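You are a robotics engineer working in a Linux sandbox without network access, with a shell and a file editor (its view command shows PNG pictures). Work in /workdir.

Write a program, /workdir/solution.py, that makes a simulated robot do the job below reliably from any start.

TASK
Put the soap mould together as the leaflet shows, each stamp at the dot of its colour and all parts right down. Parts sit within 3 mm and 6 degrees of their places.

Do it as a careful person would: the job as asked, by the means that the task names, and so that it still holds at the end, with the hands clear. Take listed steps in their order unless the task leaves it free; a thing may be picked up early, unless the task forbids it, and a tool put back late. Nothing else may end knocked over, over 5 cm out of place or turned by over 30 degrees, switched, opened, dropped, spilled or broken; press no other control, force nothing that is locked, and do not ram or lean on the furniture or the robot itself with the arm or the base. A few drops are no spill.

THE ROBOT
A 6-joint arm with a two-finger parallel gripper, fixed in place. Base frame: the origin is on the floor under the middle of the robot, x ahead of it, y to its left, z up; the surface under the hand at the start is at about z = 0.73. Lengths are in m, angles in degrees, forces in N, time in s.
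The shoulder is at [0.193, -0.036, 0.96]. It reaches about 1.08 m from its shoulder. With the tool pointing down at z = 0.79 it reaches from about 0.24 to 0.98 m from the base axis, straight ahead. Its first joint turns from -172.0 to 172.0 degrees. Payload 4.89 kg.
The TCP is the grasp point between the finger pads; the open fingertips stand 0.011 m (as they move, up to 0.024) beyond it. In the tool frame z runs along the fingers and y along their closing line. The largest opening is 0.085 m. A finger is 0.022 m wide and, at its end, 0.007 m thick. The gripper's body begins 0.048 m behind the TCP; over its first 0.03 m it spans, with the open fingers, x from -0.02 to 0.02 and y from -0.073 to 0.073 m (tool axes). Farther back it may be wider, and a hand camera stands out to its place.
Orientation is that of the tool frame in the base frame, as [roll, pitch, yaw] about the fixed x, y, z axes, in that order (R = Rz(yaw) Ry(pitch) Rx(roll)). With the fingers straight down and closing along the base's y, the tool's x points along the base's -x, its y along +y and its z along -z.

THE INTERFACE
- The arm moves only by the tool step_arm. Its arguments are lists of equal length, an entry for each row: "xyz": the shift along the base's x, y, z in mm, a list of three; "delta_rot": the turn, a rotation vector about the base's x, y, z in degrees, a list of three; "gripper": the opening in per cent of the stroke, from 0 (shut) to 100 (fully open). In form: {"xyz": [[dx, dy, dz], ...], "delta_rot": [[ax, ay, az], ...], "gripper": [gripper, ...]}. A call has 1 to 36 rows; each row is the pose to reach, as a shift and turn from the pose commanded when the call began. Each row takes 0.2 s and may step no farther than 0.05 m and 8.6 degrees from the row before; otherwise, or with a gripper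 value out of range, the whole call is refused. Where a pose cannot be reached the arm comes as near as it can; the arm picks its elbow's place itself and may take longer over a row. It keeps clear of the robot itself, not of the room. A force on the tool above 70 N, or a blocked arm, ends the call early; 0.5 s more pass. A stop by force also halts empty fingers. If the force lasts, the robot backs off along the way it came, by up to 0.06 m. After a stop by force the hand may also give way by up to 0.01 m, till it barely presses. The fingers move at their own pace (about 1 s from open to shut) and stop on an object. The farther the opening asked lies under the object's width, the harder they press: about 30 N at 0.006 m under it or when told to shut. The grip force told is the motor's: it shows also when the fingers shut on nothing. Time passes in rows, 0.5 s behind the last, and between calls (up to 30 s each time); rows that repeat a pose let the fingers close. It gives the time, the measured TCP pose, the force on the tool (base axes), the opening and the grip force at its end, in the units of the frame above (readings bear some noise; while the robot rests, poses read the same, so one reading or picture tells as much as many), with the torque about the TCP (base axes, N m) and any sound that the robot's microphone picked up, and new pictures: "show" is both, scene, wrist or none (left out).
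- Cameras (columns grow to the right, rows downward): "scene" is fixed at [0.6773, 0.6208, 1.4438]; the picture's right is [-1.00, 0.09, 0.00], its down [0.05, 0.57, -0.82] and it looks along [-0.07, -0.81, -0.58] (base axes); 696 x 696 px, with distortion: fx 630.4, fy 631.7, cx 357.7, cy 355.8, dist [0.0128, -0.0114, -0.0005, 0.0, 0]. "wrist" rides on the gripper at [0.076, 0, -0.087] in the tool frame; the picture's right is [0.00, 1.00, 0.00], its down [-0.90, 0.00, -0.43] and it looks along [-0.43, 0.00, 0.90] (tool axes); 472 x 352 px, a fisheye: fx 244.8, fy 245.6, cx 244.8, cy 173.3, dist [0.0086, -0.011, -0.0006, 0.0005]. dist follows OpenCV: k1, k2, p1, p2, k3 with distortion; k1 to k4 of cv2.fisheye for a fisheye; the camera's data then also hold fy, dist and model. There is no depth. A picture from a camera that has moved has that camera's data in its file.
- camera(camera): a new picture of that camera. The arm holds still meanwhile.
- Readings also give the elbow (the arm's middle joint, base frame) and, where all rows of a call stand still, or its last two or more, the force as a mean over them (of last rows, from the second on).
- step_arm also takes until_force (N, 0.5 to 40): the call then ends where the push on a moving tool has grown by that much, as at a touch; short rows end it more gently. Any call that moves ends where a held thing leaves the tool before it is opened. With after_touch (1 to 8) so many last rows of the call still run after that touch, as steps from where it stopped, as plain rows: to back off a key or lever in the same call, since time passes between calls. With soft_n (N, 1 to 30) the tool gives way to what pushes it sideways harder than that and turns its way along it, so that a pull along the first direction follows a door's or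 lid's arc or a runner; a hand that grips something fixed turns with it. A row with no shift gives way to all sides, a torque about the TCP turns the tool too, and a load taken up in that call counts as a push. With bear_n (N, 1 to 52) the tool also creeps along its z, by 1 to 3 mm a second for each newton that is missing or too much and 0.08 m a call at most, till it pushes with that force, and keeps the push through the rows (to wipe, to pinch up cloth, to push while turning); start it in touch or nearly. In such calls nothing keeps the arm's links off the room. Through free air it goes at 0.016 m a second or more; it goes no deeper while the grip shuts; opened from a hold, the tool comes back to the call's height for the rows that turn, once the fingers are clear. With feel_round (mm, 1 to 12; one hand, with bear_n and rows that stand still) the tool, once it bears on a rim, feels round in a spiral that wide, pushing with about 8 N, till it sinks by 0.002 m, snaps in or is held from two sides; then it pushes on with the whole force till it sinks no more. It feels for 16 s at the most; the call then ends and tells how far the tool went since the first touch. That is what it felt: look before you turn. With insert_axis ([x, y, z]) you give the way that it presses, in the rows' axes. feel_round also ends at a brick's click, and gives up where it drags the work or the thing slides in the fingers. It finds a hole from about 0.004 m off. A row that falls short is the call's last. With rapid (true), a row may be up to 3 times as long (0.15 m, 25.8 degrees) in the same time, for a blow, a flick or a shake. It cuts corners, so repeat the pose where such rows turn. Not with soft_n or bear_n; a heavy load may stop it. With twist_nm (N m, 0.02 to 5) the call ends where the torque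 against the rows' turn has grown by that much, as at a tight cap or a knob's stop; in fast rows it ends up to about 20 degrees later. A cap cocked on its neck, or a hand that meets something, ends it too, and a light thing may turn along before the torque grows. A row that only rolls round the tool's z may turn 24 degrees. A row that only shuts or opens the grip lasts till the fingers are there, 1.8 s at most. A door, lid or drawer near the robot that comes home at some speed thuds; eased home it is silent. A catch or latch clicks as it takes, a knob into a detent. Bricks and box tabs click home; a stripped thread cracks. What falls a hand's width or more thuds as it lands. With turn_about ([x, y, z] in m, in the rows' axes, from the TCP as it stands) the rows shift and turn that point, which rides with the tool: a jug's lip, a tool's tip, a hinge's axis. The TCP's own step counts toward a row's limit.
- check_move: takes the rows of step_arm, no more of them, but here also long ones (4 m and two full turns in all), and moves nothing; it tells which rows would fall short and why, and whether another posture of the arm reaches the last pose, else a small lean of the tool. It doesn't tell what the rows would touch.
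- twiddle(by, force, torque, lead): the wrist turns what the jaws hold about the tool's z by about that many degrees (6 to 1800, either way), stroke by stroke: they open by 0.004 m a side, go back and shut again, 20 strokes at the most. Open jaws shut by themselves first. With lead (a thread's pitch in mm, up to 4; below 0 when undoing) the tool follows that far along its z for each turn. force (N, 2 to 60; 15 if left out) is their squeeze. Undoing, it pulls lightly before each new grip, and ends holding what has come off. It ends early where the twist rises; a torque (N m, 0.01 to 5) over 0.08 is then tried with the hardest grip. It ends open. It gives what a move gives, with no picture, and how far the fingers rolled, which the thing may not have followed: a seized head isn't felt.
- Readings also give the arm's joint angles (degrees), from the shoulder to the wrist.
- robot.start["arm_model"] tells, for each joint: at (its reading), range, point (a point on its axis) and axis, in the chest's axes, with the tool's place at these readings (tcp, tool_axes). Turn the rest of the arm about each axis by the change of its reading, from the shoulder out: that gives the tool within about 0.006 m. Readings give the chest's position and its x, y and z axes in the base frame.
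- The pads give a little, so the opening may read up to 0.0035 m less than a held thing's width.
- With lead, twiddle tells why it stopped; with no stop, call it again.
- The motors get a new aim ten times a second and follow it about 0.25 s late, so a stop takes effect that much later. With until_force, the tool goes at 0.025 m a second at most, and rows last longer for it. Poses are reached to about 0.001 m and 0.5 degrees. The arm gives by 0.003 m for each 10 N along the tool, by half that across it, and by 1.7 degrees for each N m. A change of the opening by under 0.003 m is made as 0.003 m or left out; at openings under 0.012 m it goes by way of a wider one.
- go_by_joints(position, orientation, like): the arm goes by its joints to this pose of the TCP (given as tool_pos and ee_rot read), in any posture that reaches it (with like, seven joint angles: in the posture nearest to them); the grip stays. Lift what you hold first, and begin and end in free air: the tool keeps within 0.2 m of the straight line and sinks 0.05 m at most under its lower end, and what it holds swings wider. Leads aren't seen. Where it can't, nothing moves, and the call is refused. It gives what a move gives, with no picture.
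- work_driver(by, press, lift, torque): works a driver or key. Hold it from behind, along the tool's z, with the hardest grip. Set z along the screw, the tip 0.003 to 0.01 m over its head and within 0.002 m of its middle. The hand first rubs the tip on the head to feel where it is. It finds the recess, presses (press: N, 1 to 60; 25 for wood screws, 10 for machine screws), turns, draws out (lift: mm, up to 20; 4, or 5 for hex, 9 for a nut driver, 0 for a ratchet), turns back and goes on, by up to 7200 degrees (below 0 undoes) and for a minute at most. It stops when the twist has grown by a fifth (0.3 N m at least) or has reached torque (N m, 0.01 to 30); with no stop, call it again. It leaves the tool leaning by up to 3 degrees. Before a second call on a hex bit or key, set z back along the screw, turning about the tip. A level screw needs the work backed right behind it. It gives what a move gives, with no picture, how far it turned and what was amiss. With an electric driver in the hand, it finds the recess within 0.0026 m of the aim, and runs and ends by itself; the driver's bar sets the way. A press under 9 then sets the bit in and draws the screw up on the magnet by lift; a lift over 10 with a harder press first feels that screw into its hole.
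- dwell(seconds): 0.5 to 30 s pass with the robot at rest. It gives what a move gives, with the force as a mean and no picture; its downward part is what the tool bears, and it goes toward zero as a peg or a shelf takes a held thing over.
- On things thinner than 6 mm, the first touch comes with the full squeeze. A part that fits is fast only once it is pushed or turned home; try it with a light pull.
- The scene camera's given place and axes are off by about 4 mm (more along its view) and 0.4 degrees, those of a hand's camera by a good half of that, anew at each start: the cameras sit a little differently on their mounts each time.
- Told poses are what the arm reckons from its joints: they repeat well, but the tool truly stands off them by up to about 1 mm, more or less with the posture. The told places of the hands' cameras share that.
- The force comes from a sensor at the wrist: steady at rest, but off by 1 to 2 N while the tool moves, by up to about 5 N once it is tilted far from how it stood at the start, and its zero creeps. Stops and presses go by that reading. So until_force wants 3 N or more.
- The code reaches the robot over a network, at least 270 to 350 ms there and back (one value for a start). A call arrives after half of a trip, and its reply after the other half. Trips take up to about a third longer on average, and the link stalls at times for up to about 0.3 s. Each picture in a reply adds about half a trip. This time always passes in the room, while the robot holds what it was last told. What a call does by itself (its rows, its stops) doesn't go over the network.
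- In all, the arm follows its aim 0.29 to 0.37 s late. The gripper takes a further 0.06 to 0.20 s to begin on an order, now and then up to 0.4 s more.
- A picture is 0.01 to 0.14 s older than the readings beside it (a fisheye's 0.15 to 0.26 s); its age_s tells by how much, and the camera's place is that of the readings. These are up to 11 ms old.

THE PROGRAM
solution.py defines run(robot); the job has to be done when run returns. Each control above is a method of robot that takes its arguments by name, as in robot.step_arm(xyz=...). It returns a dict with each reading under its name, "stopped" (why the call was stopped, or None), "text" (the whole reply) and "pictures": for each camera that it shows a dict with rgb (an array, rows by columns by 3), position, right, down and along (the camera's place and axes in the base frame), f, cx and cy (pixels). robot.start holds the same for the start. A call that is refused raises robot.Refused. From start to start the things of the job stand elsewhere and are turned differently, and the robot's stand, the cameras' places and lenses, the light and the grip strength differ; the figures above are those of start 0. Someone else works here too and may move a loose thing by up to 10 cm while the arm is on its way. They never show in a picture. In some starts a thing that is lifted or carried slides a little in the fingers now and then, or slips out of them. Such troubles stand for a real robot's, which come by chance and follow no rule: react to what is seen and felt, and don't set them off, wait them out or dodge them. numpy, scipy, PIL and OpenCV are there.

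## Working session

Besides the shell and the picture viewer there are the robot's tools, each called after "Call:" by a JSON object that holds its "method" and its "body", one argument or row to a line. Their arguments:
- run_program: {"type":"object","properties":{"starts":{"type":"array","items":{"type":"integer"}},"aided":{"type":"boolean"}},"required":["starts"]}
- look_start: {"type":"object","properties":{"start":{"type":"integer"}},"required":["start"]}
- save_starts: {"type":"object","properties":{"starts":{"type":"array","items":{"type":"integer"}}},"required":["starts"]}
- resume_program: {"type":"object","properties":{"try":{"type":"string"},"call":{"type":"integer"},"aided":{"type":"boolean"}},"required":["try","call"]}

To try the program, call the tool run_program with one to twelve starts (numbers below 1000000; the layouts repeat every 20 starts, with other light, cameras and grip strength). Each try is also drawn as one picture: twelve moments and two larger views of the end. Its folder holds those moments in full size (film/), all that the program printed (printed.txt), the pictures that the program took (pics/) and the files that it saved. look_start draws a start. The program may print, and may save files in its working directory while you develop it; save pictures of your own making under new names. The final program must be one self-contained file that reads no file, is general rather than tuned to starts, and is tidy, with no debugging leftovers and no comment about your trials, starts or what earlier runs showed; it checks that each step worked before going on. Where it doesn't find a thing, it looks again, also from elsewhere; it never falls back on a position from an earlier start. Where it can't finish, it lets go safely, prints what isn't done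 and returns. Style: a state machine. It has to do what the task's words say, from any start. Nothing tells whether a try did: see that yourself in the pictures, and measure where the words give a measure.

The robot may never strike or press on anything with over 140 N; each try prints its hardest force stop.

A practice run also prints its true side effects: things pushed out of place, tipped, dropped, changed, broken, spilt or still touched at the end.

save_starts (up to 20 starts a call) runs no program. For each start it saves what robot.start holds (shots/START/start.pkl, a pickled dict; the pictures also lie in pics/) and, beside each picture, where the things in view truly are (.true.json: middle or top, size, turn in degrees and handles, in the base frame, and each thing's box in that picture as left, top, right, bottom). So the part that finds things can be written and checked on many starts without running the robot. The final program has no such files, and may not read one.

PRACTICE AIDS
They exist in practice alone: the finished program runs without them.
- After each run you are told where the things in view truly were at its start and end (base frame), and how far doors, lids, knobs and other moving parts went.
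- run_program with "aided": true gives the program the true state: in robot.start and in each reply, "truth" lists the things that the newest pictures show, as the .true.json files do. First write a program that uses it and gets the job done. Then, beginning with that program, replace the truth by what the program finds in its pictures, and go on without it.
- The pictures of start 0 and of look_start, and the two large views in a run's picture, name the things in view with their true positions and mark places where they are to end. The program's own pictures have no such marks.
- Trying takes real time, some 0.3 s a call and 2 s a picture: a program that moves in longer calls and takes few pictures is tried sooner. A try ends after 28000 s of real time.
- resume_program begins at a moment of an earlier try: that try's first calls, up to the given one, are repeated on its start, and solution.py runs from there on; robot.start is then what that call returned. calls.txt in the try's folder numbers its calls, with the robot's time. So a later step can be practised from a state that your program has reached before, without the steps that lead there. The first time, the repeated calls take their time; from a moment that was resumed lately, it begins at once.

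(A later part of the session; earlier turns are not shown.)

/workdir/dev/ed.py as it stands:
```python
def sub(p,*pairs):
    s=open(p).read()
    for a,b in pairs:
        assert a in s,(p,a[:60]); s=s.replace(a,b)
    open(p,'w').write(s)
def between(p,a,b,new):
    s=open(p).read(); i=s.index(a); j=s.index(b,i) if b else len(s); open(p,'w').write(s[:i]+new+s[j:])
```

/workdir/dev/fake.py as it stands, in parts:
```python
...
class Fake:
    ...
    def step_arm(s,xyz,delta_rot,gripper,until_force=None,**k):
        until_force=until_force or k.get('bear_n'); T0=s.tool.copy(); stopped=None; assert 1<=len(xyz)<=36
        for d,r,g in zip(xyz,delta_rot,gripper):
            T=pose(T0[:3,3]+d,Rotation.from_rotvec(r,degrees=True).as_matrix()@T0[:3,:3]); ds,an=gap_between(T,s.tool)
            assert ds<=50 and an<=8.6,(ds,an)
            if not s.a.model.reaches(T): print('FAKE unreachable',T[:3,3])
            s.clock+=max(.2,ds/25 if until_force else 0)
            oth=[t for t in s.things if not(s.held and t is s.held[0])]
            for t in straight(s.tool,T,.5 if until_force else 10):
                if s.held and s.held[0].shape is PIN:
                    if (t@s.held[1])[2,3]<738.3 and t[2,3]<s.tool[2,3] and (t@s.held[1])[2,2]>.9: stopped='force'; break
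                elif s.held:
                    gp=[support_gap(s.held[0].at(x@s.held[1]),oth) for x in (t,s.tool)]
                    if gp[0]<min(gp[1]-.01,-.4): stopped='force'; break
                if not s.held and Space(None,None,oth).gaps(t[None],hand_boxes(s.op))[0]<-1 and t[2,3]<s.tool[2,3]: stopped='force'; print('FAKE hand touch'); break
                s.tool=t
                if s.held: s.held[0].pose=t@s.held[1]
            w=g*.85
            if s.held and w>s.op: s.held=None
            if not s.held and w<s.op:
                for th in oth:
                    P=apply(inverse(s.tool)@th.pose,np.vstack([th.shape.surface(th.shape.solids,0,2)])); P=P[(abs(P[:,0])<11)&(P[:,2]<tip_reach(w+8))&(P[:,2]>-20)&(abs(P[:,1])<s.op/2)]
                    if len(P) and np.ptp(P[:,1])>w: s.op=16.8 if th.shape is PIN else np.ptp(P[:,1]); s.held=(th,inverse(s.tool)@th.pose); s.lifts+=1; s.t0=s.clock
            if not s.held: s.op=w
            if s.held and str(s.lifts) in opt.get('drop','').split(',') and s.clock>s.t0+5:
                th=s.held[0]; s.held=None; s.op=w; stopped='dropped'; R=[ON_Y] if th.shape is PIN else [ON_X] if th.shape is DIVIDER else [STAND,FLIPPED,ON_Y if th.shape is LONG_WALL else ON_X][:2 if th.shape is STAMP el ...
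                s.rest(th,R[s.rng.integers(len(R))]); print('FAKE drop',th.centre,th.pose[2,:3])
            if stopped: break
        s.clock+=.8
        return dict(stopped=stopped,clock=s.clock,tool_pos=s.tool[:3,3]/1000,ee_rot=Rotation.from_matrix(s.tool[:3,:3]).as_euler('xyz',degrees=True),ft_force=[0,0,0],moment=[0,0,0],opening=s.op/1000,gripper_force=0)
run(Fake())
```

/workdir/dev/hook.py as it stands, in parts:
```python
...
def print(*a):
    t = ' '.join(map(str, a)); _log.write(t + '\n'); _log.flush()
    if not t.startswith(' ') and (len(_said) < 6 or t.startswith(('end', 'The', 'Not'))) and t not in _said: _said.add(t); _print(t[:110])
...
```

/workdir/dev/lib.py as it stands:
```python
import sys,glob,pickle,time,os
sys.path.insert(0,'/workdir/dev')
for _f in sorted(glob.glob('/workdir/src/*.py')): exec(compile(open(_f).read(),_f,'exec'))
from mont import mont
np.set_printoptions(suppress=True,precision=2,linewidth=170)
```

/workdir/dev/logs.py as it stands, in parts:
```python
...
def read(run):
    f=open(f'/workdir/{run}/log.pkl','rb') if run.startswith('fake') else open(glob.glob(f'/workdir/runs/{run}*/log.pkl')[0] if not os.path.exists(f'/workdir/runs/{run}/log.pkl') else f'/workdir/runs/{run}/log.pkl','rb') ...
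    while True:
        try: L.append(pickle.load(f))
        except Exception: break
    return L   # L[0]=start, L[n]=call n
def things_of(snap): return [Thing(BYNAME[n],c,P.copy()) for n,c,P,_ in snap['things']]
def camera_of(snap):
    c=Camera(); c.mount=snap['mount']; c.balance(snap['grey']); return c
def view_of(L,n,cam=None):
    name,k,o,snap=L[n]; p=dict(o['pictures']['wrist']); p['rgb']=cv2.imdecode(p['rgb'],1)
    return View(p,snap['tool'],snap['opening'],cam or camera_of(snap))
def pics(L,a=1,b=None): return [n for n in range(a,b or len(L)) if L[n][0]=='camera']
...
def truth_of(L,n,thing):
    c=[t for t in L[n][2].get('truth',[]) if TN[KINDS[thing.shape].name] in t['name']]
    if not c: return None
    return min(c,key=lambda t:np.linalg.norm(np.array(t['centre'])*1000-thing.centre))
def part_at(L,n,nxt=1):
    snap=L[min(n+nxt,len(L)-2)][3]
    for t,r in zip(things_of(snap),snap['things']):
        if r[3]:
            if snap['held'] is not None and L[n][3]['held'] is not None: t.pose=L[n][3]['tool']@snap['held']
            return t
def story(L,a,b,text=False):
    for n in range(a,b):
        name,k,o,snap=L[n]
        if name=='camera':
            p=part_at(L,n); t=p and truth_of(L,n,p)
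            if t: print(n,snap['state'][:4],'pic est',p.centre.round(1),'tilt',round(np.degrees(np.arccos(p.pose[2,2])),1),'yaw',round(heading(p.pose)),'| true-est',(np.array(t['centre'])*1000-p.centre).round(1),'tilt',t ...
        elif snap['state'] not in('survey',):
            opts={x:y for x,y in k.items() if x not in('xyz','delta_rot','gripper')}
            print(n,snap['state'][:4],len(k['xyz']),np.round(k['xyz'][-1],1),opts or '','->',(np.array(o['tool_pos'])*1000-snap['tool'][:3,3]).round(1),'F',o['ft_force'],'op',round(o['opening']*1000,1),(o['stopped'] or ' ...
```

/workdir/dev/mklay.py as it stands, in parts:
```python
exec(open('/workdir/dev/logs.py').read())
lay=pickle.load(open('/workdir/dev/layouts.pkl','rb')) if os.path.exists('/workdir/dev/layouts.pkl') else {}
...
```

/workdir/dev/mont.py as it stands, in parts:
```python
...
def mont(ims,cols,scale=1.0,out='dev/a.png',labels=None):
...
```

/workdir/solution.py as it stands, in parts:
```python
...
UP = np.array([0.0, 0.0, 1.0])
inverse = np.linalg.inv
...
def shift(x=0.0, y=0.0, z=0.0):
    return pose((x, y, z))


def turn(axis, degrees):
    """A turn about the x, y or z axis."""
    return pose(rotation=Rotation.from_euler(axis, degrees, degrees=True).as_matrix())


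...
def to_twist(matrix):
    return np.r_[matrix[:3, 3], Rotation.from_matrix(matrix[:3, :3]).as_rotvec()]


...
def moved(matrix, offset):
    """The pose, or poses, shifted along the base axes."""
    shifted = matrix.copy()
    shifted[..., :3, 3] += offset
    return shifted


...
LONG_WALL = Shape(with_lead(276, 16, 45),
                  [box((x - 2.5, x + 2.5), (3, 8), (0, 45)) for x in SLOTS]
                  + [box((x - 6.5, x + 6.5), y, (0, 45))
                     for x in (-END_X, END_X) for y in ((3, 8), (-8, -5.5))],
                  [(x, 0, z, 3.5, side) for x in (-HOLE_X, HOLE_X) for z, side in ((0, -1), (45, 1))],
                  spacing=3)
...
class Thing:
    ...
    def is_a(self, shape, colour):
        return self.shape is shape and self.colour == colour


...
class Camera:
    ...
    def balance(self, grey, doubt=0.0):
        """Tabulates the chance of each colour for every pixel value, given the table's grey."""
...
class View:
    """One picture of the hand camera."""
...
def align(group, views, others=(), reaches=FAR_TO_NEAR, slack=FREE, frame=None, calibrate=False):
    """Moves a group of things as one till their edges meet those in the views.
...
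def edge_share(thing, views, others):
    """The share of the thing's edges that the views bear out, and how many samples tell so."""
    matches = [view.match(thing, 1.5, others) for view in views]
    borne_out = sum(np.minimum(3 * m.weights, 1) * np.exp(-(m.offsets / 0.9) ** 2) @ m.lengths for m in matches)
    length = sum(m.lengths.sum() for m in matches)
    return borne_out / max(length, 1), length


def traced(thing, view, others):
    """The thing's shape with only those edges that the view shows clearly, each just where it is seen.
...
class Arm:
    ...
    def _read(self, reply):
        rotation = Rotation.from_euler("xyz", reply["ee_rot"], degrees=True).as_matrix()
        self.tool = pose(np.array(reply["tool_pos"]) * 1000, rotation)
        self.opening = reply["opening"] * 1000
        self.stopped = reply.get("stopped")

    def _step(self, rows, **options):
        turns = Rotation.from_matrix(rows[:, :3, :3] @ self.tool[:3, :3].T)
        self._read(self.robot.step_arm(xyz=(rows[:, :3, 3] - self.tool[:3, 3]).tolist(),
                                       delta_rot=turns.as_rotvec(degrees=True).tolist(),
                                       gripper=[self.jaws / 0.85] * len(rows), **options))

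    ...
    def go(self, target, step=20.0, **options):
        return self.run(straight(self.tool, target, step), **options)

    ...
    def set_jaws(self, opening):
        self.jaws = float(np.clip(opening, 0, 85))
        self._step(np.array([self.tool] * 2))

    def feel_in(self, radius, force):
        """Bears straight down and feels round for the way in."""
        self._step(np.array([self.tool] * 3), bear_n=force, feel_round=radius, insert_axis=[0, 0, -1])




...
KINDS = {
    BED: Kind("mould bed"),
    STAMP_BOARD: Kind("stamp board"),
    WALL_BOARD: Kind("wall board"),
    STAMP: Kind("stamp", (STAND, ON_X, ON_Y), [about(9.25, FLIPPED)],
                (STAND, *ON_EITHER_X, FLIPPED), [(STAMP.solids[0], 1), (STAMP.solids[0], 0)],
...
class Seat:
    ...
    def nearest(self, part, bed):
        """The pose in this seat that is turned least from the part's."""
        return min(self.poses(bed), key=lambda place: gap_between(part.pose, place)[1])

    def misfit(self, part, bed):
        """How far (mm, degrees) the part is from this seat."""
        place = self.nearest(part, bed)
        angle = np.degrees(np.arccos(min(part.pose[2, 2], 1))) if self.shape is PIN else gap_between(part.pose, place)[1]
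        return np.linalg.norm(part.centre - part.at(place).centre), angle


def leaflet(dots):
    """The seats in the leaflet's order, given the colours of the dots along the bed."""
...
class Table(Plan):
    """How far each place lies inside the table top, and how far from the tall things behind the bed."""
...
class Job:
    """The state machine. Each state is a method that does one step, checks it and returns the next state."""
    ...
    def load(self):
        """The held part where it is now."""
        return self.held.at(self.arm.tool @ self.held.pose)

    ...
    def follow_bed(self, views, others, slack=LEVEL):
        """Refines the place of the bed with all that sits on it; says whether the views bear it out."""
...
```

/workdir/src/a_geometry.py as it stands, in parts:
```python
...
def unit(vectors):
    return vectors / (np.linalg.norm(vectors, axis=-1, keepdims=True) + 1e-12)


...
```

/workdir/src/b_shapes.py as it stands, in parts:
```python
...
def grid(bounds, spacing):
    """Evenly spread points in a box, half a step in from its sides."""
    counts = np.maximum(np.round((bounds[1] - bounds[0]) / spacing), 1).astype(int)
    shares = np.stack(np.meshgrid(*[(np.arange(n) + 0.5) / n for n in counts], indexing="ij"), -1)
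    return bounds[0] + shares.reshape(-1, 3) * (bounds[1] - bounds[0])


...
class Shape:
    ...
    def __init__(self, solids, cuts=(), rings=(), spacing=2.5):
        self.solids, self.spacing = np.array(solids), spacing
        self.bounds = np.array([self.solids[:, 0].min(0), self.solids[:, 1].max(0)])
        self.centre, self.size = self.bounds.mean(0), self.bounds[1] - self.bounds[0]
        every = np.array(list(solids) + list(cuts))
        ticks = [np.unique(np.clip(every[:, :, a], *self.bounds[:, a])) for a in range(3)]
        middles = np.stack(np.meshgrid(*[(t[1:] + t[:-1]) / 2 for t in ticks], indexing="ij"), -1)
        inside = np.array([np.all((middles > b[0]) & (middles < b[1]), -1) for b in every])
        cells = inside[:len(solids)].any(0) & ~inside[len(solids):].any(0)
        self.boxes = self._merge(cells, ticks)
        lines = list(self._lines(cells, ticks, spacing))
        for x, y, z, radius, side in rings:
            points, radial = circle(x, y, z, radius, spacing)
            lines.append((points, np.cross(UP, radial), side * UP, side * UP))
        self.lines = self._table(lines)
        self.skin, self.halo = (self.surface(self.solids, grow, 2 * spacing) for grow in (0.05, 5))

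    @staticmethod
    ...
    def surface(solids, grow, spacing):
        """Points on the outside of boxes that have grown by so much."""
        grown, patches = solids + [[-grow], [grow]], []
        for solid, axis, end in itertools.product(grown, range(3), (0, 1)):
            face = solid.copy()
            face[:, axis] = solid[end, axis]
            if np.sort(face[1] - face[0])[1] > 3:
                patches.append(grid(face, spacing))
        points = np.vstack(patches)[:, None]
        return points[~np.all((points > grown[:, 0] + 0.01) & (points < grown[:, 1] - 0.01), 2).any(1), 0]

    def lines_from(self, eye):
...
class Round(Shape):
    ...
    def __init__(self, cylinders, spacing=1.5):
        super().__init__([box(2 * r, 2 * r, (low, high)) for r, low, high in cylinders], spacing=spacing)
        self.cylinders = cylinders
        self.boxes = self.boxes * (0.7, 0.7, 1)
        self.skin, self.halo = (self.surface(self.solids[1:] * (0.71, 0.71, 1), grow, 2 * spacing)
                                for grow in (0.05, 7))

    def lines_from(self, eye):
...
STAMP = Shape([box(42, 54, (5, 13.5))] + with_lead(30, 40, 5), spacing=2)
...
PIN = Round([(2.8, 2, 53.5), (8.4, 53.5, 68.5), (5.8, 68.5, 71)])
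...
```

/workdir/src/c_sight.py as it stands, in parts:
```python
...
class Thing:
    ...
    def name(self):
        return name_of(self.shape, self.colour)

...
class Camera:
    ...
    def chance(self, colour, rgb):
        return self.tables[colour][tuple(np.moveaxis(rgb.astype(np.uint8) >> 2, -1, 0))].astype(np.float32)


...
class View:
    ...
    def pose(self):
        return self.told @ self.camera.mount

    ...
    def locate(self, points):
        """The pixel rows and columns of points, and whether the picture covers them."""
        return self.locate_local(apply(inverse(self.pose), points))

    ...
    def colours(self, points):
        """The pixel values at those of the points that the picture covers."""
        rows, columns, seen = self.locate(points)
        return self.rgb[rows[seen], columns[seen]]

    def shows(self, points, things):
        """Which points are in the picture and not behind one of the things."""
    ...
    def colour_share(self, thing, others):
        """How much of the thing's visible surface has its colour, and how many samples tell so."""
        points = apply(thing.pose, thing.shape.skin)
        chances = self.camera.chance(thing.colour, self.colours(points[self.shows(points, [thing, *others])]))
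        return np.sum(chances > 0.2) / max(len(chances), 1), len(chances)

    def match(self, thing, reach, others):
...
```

```bash
cd /workdir && cat > dev/restore.py <<'E'


import pickle, time, traceback
DEBUG = True
np.set_printoptions(suppress=True, precision=2, linewidth=170)
BYNAME = {k.name: s for s, k in KINDS.items()}
def read_log(run):
    f = open(f'/workdir/runs/{run}/log.pkl', 'rb'); L = []
    while True:
        try: L.append(pickle.load(f))
        except Exception: return L
def restore(robot, run, call):
    L = read_log(run); snap = L[call + 1][3]
    class R:
        start = L[0]; Refused = robot.Refused
        def step_arm(s, **k): s.last = robot.step_arm(**k); return s.last
        def camera(s, **k): s.pic = robot.camera(**k); return s.pic
    job = Job(R()); job.arm._read([c for c in L[1:call + 1] if c[0] == 'step_arm'][-1][2])
    job.arm.jaws = [c for c in L[1:call + 1] if c[0] == 'step_arm'][-1][1]['gripper'][-1] * .85
    job.camera.mount = snap['mount']; job.camera.balance(snap['grey'])
    job.table = Table.__new__(Table); job.table.__dict__ = pickle.load(open(f'/workdir/runs/{run}/table.pkl', 'rb')); job.frame = job.table.frame
    T = [Thing(BYNAME[n], c, P) for n, c, P, _ in snap['things']]; job.bed = T[0]
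    k = min(i for i, t in enumerate(T) if t.colour == 'board')
    job.boards = [t for t in T if t.colour == 'board']; job.loose = [t for t in T[k:] if t.colour != 'board']
    last = [t for t in L[-2][3]['things'] if t[0] == 'stamp']
    B = L[-2][3]['things'][0][2]
    job.seats = leaflet([t[1] for t in sorted(last, key=lambda t: (inverse(B) @ t[2])[0, 3])])
    for t in T[1:k]: min((s for s in job.seats if t.is_a(s.shape, s.colour)), key=lambda s: s.misfit(t, job.bed)[0]).part = t
    job.part = next((t for t, r in zip(T, snap['things']) if r[3]), None)
    if snap['held'] is not None: job.held = job.part.at(snap['held'])
    return job
E
cat > dev/exp1.py <<'E'
def run(robot):
    job = restore(robot, '012_start0', 320); arm = job.arm; R = job.robot
    out = open('log.txt', 'w')
    def say(*a): out.write(' '.join(map(str, a)) + '\n'); out.flush()
    seat = min((s for s in job.seats if s.shape is LONG_WALL), key=lambda s: s.misfit(job.load, job.bed)[0])
    def look():
        p = R.camera(camera='wrist')['pictures']['wrist']; v = View(p, arm.tool, arm.opening, job.camera); arm.tool = v.told @ inverse(job.eye); return v
    v = look(); trace = traced(job.load, v, ())
    def track():
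        v = look(); t = Thing(trace, 'wood', job.load.pose); pads = arm.tool @ shift(z=18)
        align([t], [v], (), (8, 5, 3, 2, 1.5, 1.5), (3, .3, 3, .3, 3, .3), pads)
        d = to_twist(inverse(pads) @ t.pose @ inverse(job.load.pose) @ pads) * [1, 1, 1, 57, 57, 57]
        job.held.pose = inverse(arm.tool) @ t.pose
        tr = min((t for t in R.pic['truth'] if 'long' in t['name']), key=lambda t: np.linalg.norm(np.array(t['centre']) * 1000 - job.load.centre))
        return v, f'slid {d[[0, 2, 4]]} sh {edge_share(t, [v], ())[0]:.2f} true z {tr["foot_top_z"]}'
    def state(tag):
        tg = seat.nearest(job.load, job.bed); Rm = tg[:3, :3]
        say('  ', tag, to_twist(inverse(tg) @ job.load.pose) * [1, 1, 1, 57, 57, 57], 'F', np.array(R.last['ft_force']) @ Rm, 'M', np.array(R.last['moment']) @ Rm, (arm.stopped or '')[:14], R.last['clock'])
    def at(x, y, z, yaw=0): return seat.nearest(job.load, job.bed) @ shift(x, y, z) @ turn('z', yaw) @ inverse(job.held.pose)
    def wiggle(r, yaw, turns):
        c = arm.tool; Rm = seat.nearest(job.load, job.bed)[:3, :3]; n = 8 * turns
        return np.array([moved(c @ turn('z', yaw * np.sin(a * .5)), Rm @ [r * np.sin(a), r * np.cos(a), 0] * min(1, (i + 1) / 4, (n - 1 - i) / 2)) for i, a in enumerate(np.arange(n) * np.pi / 4)])
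    arm.go(at(0, -2, 16), step=3)
    for how, x, y in (('own', 0, 0), ('own', 0, -1.2), ('own', 1.2, 0), ('own', -1.2, 0), ('bear', 0, -1.2), ('bear', 1.2, 0), ('soft', 0, -1.2), ('soft', 1.2, 0), ('feel', 0, -1.2), ('feel', 1.2, 0)):
        say(how, x, y)
        arm.go(at(x, -2, 8), step=3, until_force=5); v, s = track(); job.follow_bed([v], [job.load], (5, 5, .001, .001, .001, 3))
        arm.go(at(x, y, 7), step=1); state('over')
        arm.go(at(x, y, -2), step=.8, until_force=4); state('touch'); say('     ', track()[1]); state('true')
        if how == 'own':
            for k in range(2):
                arm._step(moved(wiggle(1.2, .4, 2), -UP * 1.7)); state('wig'); 
        if how == 'bear': arm._step(wiggle(1.2, .4, 3), bear_n=6); state('bear')
        if how == 'soft': arm._step(np.array([arm.tool] * 16), bear_n=6, soft_n=1.5); state('soft')
        if how == 'feel': arm.feel_in(2, 7); state('feel')
        say('     ', track()[1]); state('end')
        arm.go(moved(arm.tool, UP * 9), step=3); arm.go(at(0, -2, 16), step=3)
    arm.go(at(0, -2, 8), step=3, until_force=5); arm.go(at(0, 0, 7), step=1); arm.go(at(0, 0, -1), step=.8, until_force=4)
    for op in (12, 8, 4, 0.5, 30, 0, 30, 2, 30, 8):
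        arm.set_jaws(op); say('jaws', op, R.last['opening'], R.last['gripper_force'])
E
cat > dev/exp.sh <<'E'
#!/bin/bash
cat /workdir/src/*.py /workdir/dev/restore.py /workdir/dev/$1 > /workdir/solution.py; python3 -m py_compile /workdir/solution.py
E
chmod +x dev/exp.sh; dev/exp.sh exp1.py
ls runs/012_start0 | head
```

```text
calls.txt
film
film.png
log.pkl
log.txt
pics
printed.txt
solution.py
table.pkl
```

Call:
{"method": "resume_program", "body": {
  "try": "012_start0",
  "call": 320,
  "aided": true
}}

```text
start 0: the program ran to its end; ended at 906 s after 109 calls; force stops 0; side effects: sm side1 is still touched; picture: runs/013_start0/film.png
truly, at the start (base frame, m): soap mould bed middle [0.536, -0.333, 0.741], turned -133.0 degrees; purple soap stamp middle [0.205, -0.549, 0.749], turned -25.0 degrees; green soap stamp middle [0.285, -0.34, 0.747], turned -65.0 degrees; yellow soap stamp middle [0.296, -0.458, 0.749], turned -45.0 degrees; pink soap stamp middle [0.147, -0.457, 0.749], turned -150.0 degrees; long mould wall middle [0.86, -0.007, 0.761], turned 102.0 degrees; short mould wall middle [0.676, -0.116, 0.762], turned -25.0 degrees; brass yoke middle [0.506, -0.147, 0.746], turned 177.0 degrees; long mould wall middle [0.746, -0.066, 0.764], turned -41.0 degrees; short mould wall middle [0.732, -0.341, 0.75], turned -85.0 degrees; brass yoke middle [0.823, -0.217, 0.752], turned 0.0 degrees; white divider middle [0.368, -0.502, 0.77], turned -135.0 degrees; white divider middle [0.322, -0.548, 0.77], turned -135.0 degrees; white divider middle [0.276, -0.594, 0.77], turned -135.0 degrees; red locking pin middle [0.436, -0.547, 0.777], turned -135.0 degrees; red locking pin middle [0.398, -0.585, 0.777], turned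 -135.0 degrees
truly, at the end (base frame, m): soap mould bed middle [0.534, -0.331, 0.741], turned -133.0 degrees; purple soap stamp middle [0.583, -0.279, 0.754], turned 47.0 degrees; green soap stamp middle [0.551, -0.314, 0.754], turned -133.0 degrees; yellow soap stamp middle [0.518, -0.349, 0.754], turned 47.0 degrees; pink soap stamp middle [0.486, -0.384, 0.754], turned -133.0 degrees; long mould wall middle [0.86, -0.007, 0.761], turned 102.0 degrees; short mould wall middle [0.676, -0.116, 0.762], turned -25.0 degrees; brass yoke middle [0.506, -0.147, 0.746], turned 177.0 degrees; long mould wall middle [0.508, -0.308, 0.772], turned -133.0 degrees; short mould wall middle [0.732, -0.341, 0.75], turned -85.0 degrees; brass yoke middle [0.823, -0.217, 0.752], turned 0.0 degrees; white divider middle [0.368, -0.502, 0.77], turned -135.0 degrees; white divider middle [0.322, -0.548, 0.77], turned -135.0 degrees; white divider middle [0.276, -0.594, 0.77], turned -135.0 degrees; red locking pin middle [0.398, -0.585, 0.777], turned -135.0 degrees; red locking pin middle [0.359, -0.624, 0.777], turned -135.0 degrees
   bed 0.79 459 [0.32 0.29 0.01]
   bed 0.78 463 [-0.06  0.19  0.  ]
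   bed 0.79 462 [-0.05  0.08  0.02]
   bed 0.78 458 [-0.09 -0.22 -0.04]
   bed 0.78 462 [0.22 0.22 0.02]
   bed 0.81 463 [-0.12 -0.38  0.03]
   bed 0.79 457 [0.   0.73 0.05]
   bed 0.78 463 [ 0.27 -0.31 -0.07]
   bed 0.76 461 [-0.3  -0.18 -0.  ]
   bed 0.76 464 [-0.08  0.03  0.01]
```

```bash
cd /workdir; cat runs/013_start0/log.txt | sed -E 's/  +/ /g; s/-0\. /0 /g'
```

```text
own 0 0
 over [ 0.15 -0.2 7.47 -0.17 -0.2 0.12] F [ 0.48 -0.37 -1.3 ] M [ 0.07 0.08 -0.01] 679.4
 touch [-0.39 -0.4 1.27 -0.18 0. 0.12] F [ 0.77 -0.1 0.1 ] M [ 0.05 0.17 -0.01] stopped in row 682.5
 slid [ 0.01 -0.03 -0.51] sh 0.86 true z [0.747, 0.796]
 true [ 0.33 -0.2 1.43 0 -0.63 0.07] F [ 0.77 -0.1 0.1 ] M [ 0.05 0.17 -0.01] stopped in row 682.5
 wig [-0.21 0.17 -0.5 -0.07 -0.21 0.09] F [ 0.6 -0.94 -1.4 ] M [ 0.06 0.14 -0.06] 687.3
 wig [-0.53 -0.39 -1. -0.46 -0.41 0.29] F [ 1.06 -2.02 3.6 ] M [ 0.02 0.06 -0.13] 691.5
 slid [-0.07 -0.16 0.68] sh 0.86 true z [0.747, 0.792]
 end [-0.09 -0.14 -0.85 -0.32 0.15 0.05] F [ 1.06 -2.02 3.6 ] M [ 0.02 0.06 -0.13] 691.5
own 0 -1.2
 over [-0.28 -1.17 7.63 0.05 0.48 0.24] F [ 0.69 -0.45 -1.1 ] M [ 0.09 0.11 -0.01] 699.4
 touch [ 0.27 -0.3 0.03 0.15 -0.02 -0.05] F [ 1.27 -0.19 1.2 ] M [0.1 0.15 0.02] stopped in row 702.9
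 slid [-0.27 -1. 0.85] sh 0.87 true z [0.747, 0.795]
 true [ 0.48 -0.45 1.06 0.23 0.7 -0.03] F [ 1.27 -0.19 1.2 ] M [0.1 0.15 0.02] stopped in row 702.9
 wig [-0.7 -1.11 -0.66 -0.14 0.73 0.14] F [0.45 0.69 0.2 ] M [ 0.16 0.07 -0.22] 707.6
 wig [-0.54 -1.04 -0.76 -0.14 0.63 0.14] F [0.36 0.2 3.2 ] M [ 0.12 0.07 -0.22] 711.9
 slid [ 0. -0.27 -0.62] sh 0.85 true z [0.747, 0.792]
 end [ 0.27 -0.71 -0.41 0.01 -0.04 -0.08] F [0.36 0.2 3.2 ] M [ 0.12 0.07 -0.22] 711.9
own 1.2 0
 over [ 1.01 -0.11 6.56 0. 0.17 0.03] F [ 0.39 -0.86 -1.1 ] M [ 0.15 0.07 0 ] 719.9
 touch [ 0.74 -0.45 1.16 0.01 0.07 0.03] F [ 1.12 -0.46 0.5 ] M [0.11 0.21 0. ] stopped in row 722.9
 slid [ 0.03 -0.2 -0.81] sh 0.87 true z [0.747, 0.796]
 true [ 1.77 -0.22 1.55 0.12 -0.8 0.08] F [ 1.12 -0.46 0.5 ] M [0.11 0.21 0. ] stopped in row 722.9
 wig [ 0.77 -0.25 -0.33 -0.26 -0.74 0.23] F [-1.75 -1.49 -1.4 ] M [ 0.04 0.27 -0.15] 727.7
 wig [ 0.78 -0.45 -0.73 -0.26 -0.84 0.33] F [-2.13 -2.26 3.4 ] M [ 0.09 0.11 -0.19] 731.9
 slid [-0.02 0.1 1.18] sh 0.84 true z [0.747, 0.792]
 end [ 0.98 -0.25 -0.92 -0.16 0.2 0.04] F [-2.13 -2.26 3.4 ] M [ 0.09 0.11 -0.19] 731.9
own -1.2 0
 over [-2.03 0.45 7.06 0.33 0.03 0.06] F [ 0.55 -0.59 -0.9 ] M [ 0.11 0.1 0 ] 740.9
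 touch [-1.57 -0.06 3.56 -0.06 -0.18 0.04] F [ 0.77 -0.24 0.4 ] M [ 0.14 0.2 -0.01] stopped in row 743.5
 slid [-0.03 -0.17 0.65] sh 0.89 true z [0.75, 0.797]
 true [-1.39 0.11 3.4 0.05 0.37 0.08] F [ 0.77 -0.24 0.4 ] M [ 0.14 0.2 -0.01] stopped in row 743.5
 wig [-1.47 -0.56 1.84 -0.25 0.27 0.23] F [ 1.07 0.18 -0.1 ] M [ 0.05 0.08 -0.12] 748.3
 wig [-1.59 -0.11 1.03 -0.05 0.57 0.44] F [4.48 0.76 0.6 ] M [ 0.13 0.12 -0.16] 752.5
 slid [-0.08 -0.15 -0.06] sh 0.87 true z [0.747, 0.795]
 end [-1.07 0.13 1.5 0.09 0.42 0.12] F [4.48 0.76 0.6 ] M [ 0.13 0.12 -0.16] 752.5
bear 0 -1.2
 over [-0.36 -1.59 7.28 -0.13 0.12 -0.4 ] F [ 0.49 -0.23 -1.1 ] M [0.05 0.1 0. ] 760.6
 touch [-0.52 -1.62 2.68 0.07 0.22 -0.09] F [ 0.48 -0.37 0.6 ] M [ 0.08 0.06 -0.02] stopped in row 763.5
 slid [ 0.05 0.21 -0.16] sh 0.88 true z [0.75, 0.795]
 true [-0.13 -1.38 2.4 0.22 0.01 -0.02] F [ 0.48 -0.37 0.6 ] M [ 0.08 0.06 -0.02] stopped in row 763.5
 bear [ 0.22 -1.06 -1.33 0.39 0.17 -0.08] F [2.32 1.62 5.2 ] M [ 0.09 0.12 -0.11] 769.8
 slid [-0.01 -1.28 -0.55] sh 0.86 true z [0.747, 0.792]
 end [ 0.89 -0.82 0.13 0.48 -0.5 -0.14] F [2.32 1.62 5.2 ] M [ 0.09 0.12 -0.11] 769.8
bear 1.2 0
 over [ 0.16 -0.25 6.84 0.03 0.47 0.14] F [ 0.55 -0.44 -1.1 ] M [ 0.08 0.09 -0.01] 777.9
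 touch [ 0.72 0.07 2.14 -0.07 0.17 0.04] F [ 1.2 -0.11 0.3 ] M [0.07 0.25 0. ] stopped in row 780.8
 slid [0 -0.29 -0.01] sh 0.90 true z [0.75, 0.795]
 true [1.42 0.08 2.51 0.05 0.03 0.1 ] F [ 1.2 -0.11 0.3 ] M [0.07 0.25 0. ] stopped in row 780.8
 bear [ 1.36 0.42 2.24 0.06 -0.25 -0.33] F [ 1.07 -1.74 5. ] M [ 0.1 0.15 0 ] 787.2
 slid [-0.06 -0.44 0.09] sh 0.88 true z [0.75, 0.795]
 end [ 1.97 0.61 2.62 0.22 -0.2 -0.05] F [ 1.07 -1.74 5. ] M [ 0.1 0.15 0 ] 787.2
soft 0 -1.2
 over [-0.24 -2.03 6.16 0 0. -0.16] F [ 0.76 -0.52 -1.1 ] M [ 0.1 0.12 0 ] 795.1
 touch [ 0.03 -0.33 -0.64 0.1 0. -0.16] F [ 0.76 -0.52 0.3 ] M [ 0.09 0.12 -0.04] stopped in row 798.4
 slid [0.03 0.06 0.06] sh 0.90 true z [0.747, 0.792]
 true [ 0.19 -0.38 -0.53 0.16 -0.02 -0.26] F [ 0.76 -0.52 0.3 ] M [ 0.09 0.12 -0.04] stopped in row 798.4
 soft [-0.02 -0.29 -0.71 0.09 0.06 -0.22] F [ 0.64 -1.72 5.5 ] M [ 0.05 0.13 -0.01] 803.1
 slid [0.02 0. 0.02] sh 0.88 true z [0.747, 0.792]
 end [ 0.17 -0.35 -0.53 0.16 0 -0.24] F [ 0.64 -1.72 5.5 ] M [ 0.05 0.13 -0.01] 803.1
soft 1.2 0
 over [ 0.47 -0.69 6.7 -0.23 0.02 0.38] F [ 0.76 -0.38 -0.7 ] M [0.06 0.13 0.01] 811.2
 touch [ 0.35 0.01 0 -0.23 0.03 -0.22] F [ 0.05 -0.5 0.1 ] M [ 0.05 0.13 -0.04] stopped in row 814.6
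 slid [0.19 0.64 0.15] sh 0.90 true z [0.747, 0.792]
 true [ 0.39 -0.05 -0.5 -0.13 0.07 -0.26] F [ 0.05 -0.5 0.1 ] M [ 0.05 0.13 -0.04] stopped in row 814.6
 soft [ 0.35 -0.11 -0.84 0.29 -0.13 -0.24] F [ 0.37 -1.43 3.4 ] M [0.08 0.15 0. ] 819.3
 slid [ 0.05 -0.19 0.2 ] sh 0.89 true z [0.747, 0.792]
 end [ 0.6 -0.1 -0.51 0.38 -0.01 -0.29] F [ 0.37 -1.43 3.4 ] M [0.08 0.15 0. ] 819.3
feel 0 -1.2
 over [-0.79 -1.4 6.86 -0.01 0.04 -0.09] F [ 0.69 -0.59 -1. ] M [0.1 0.14 0.01] 827.4
 touch [-0.27 -0.78 2.66 -0.01 0.04 -0.09] F [ 0.98 -0.18 0.8 ] M [0.05 0.15 0.01] stopped in row 830.2
 slid [ 0.12 0.25 -0.05] sh 0.88 true z [0.75, 0.795]
 true [-0.01 -0.87 2.57 0.08 -0.12 -0.12] F [ 0.98 -0.18 0.8 ] M [0.05 0.15 0.01] stopped in row 830.2
 feel [ 0.13 -0.27 -2.7 0.08 0.58 0.41] F [-0.76 2.43 4. ] M [ 0.17 0.14 -0.25] 848.4
 slid [ 0.05 -1.09 0.2 ] sh 0.83 true z [0.747, 0.792]
 end [ 0.37 -0.25 -1.46 0.21 0.73 0.1 ] F [-0.76 2.43 4. ] M [ 0.17 0.14 -0.25] 848.4
feel 1.2 0
 over [ 1. 0.15 6.86 -0.13 -0.17 0.17] F [ 0.33 -0.65 -0.8 ] M [ 0.1 0.08 -0.01] 856.6
 touch [ 1.21 0.28 2.36 -0.13 -0.07 0.17] F [ 0.83 -0.45 0.3 ] M [ 0.1 0.22 -0.01] stopped in row 859.6
 slid [0.01 0.03 0.12] sh 0.88 true z [0.75, 0.795]
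 true [ 1.73 0.32 2.46 -0.03 -0.04 0.15] F [ 0.83 -0.45 0.3 ] M [ 0.1 0.22 -0.01] stopped in row 859.6
 feel [-0.56 -0.43 -3.27 0.13 -0.25 -1.22] F [1.81 1.28 6.9 ] M [0.11 0.13 0.27] 877.8
 slid [-0.42 -2.44 0.5 ] sh 0.87 true z [0.747, 0.792]
 end [ 0.01 -0.22 -0.67 0.3 0.17 -0.61] F [1.81 1.28 6.9 ] M [0.11 0.13 0.27] 877.8
jaws 12 0.016 20.4
jaws 8 0.016 19.7
jaws 4 0.016 20.5
jaws 0.5 0.016 20.5
jaws 30 0.0297 0.3
jaws 0 0.016 30.1
jaws 30 0.0297 0.2
jaws 2 0.016 29.3
jaws 30 0.0297 0.2
jaws 8 0.016 24.4
```

```bash
cd /workdir
cat > /tmp/e.py <<'E'
exec(open('/workdir/dev/ed.py').read())
sub('src/b_shapes.py',
('''        self.skin, self.halo = (self.surface(self.solids, grow, 2 * spacing) for grow in (0.05, 5))
''','''        self.skin, self.normals = self.surface(self.solids, 0.05, 2 * spacing)
        self.halo = self.surface(self.solids, 5, 2 * spacing)[0]
'''),
('''        """Points on the outside of boxes that have grown by so much."""''','''        """Points on the outside of boxes that have grown by so much, and their normals."""'''),
('''                patches.append(grid(face, spacing))
        points = np.vstack(patches)[:, None]
        return points[~np.all((points > grown[:, 0] + 0.01) & (points < grown[:, 1] - 0.01), 2).any(1), 0]
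''','''                patches.append(np.broadcast_arrays(grid(face, spacing), np.eye(3)[axis] * (2 * end - 1)))
        points, normals = np.concatenate(patches, 1)
        buried = np.all((points[:, None] > grown[:, 0] + 0.01) & (points[:, None] < grown[:, 1] - 0.01), 2).any(1)
        return points[~buried], normals[~buried]
'''),
('''        self.skin, self.halo = (self.surface(self.solids[1:] * (0.71, 0.71, 1), grow, 2 * spacing)
                                for grow in (0.05, 7))
''','''        coloured = self.solids[1:] * (0.71, 0.71, 1)
        self.skin, self.normals = self.surface(coloured, 0.05, 2 * spacing)
        self.halo = self.surface(coloured, 7, 2 * spacing)[0]
'''))
sub('src/c_sight.py',
('''        chances = self.camera.chance(thing.colour, self.colours(points[self.shows(points, [thing, *others])]))
        return np.sum(chances > 0.2) / max(len(chances), 1), len(chances)
''','''        seen = self.shows(points, [thing, *others])
        facing = abs(np.sum(unit(self.pose[:3, 3] - points) @ thing.pose[:3, :3] * thing.shape.normals, 1))[seen]
        matching = self.camera.chance(thing.colour, self.colours(points[seen])) > 0.2
        return facing @ matching / max(facing.sum(), 1), facing.sum()
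'''))
E
python3 /tmp/e.py; sed -i 's/th.shape.surface(th.shape.solids,0,2)/th.shape.surface(th.shape.solids,0,2)[0]/' dev/fake.py
cat > /tmp/a.py <<'E'
exec(open('/workdir/dev/logs.py').read())
L=read('012_start1'); cam=camera_of(L[50][3])
for n in pics(L):
    s=L[n][3]
    if s['state'] not in('verify','inspect'): continue
    T=things_of(L[n+1][3]); p=[t for t,r in zip(T,L[n+1][3]['things']) if r[3]]
    if not p: T=things_of(s); p=[t for t,r in zip(T,s['things']) if r[3]]
    p=p[0]
    if p.shape in(STAMP,PIN): continue
    oth=[t for t in T if t is not p]; v=view_of(L,n,cam)
    print(n,s['state'][:3],p.name[:5],np.array(v.colour_share(p,oth)),np.array(edge_share(p,[v],oth)),end=' | ')
print()
ims=[]
for run,ns in (('012_start1',(518,520,542)),('012_start4',(495,497,592,594,693,741,787,851,853))):
    L=read(run)
    for n in ns:
        n=pics(L,n)[0]; v=view_of(L,n); p=part_at(L,n,0); t=truth_of(L,n,p); c=np.array(t['centre'])*1000; r,cc,_=v.locate(c[None]); r=np.clip(r[0],70,280); cc=np.clip(cc[0],70,400)
        ims.append(cv2.resize(v.rgb[r-70:r+70,cc-70:cc+70],None,fx=2.5,fy=2.5,interpolation=cv2.INTER_CUBIC))
mont(ims,4)
E
python3 /tmp/a.py 2>&1| sed -E 's/  +/ /g'
```

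```text
181 ver long [0. 0.] [0. 0.] | 183 ins long [ 0.94 211.75] [ 0.82 375.3 ] | 185 ins long [ 0.96 156.52] [ 0.92 358.33] | 205 ver long [ 0.93 75.25] [ 0.48 183.81] | 209 ver long [0. 0.] [0. 0.] | 211 ins long [ 0.89 130.72] [ 0.41 270.65] | 213 ins long [ 0.91 278.43] [ 0.91 499.89] | 234 ver long [ 0.97 88.54] [ 0.78 175.03] | 238 ver long [ 0.91 126.26] [ 0.39 209.87] | 260 ins long [ 0.84 135.15] [ 0.7 263.44] | 262 ins long [ 0.67 211.81] [ 0.88 348.87] | 282 ver long [ 0.93 75.2 ] [ 0.78 182.44] | 567 ver short [0. 0.] [0. 0.] | 569 ins short [ 0.98 92.96] [ 0.64 98.92] | 571 ins short [ 0.99 83.8 ] [ 0.86 97.18] | 590 ver short [ 0.84 41.99] [ 0.42 60.43] | 594 ver short [ 0.95 50.05] [ 0.82 57.79] | 616 ins short [ 0.98 47.2 ] [ 0.85 60.59] | 618 ins short [ 0.5 95.46] [ 0.95 59.89] | 647 ins short [ 0.98 48.1 ] [ 0.53 64.53] | 649 ins short [ 0.45 109.51] [ 0.96 54.93] | 672 ins short [ 0.63 47.99] [ 0.83 63.41] | 674 ins short [ 0.5 99.19] [ 0.55 59.24] | 696 ins short [ 0.6 47.85] [ 0.83 66.99] | 698 ins short [ 0.89 105.33] [ 0.89 86.64] | 716 ver short [ 0.96 42.32] [ 0.8 62.85] | 720 ver short [0. 0.] [0. 0.] | 722 ins short [ 0.94 110.98] [ 0.71 106.74] | 724 ins short [ 0.95 80.71] [ 0.89 97.62] | 743 ver short [ 0.91 35.44] [ 0.66 51.69] | 747 ver divid [ 0.99 122.2 ] [ 0.7 22.4] | 749 ins divid [ 0.95 26.44] [ 0.54 51.64] | 751 ins divid [ 1. 102.47] [ 0.9 71.36] | 771 ver divid [ 0.89 13.45] [ 0.79 56.88] | 775 ver divid [ 0.78 19.84] [ 0.69 47.81] | 797 ins divid [ 0.9 36.44] [ 0.53 55.08] | 799 ins divid [ 1. 75.68] [ 0.79 67.96] | 939 ins divid [ 1. 17.5] [ 0.83 46.8 ] | 941 ins divid [ 0.92 89.75] [ 0.74 70.17] | 
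```

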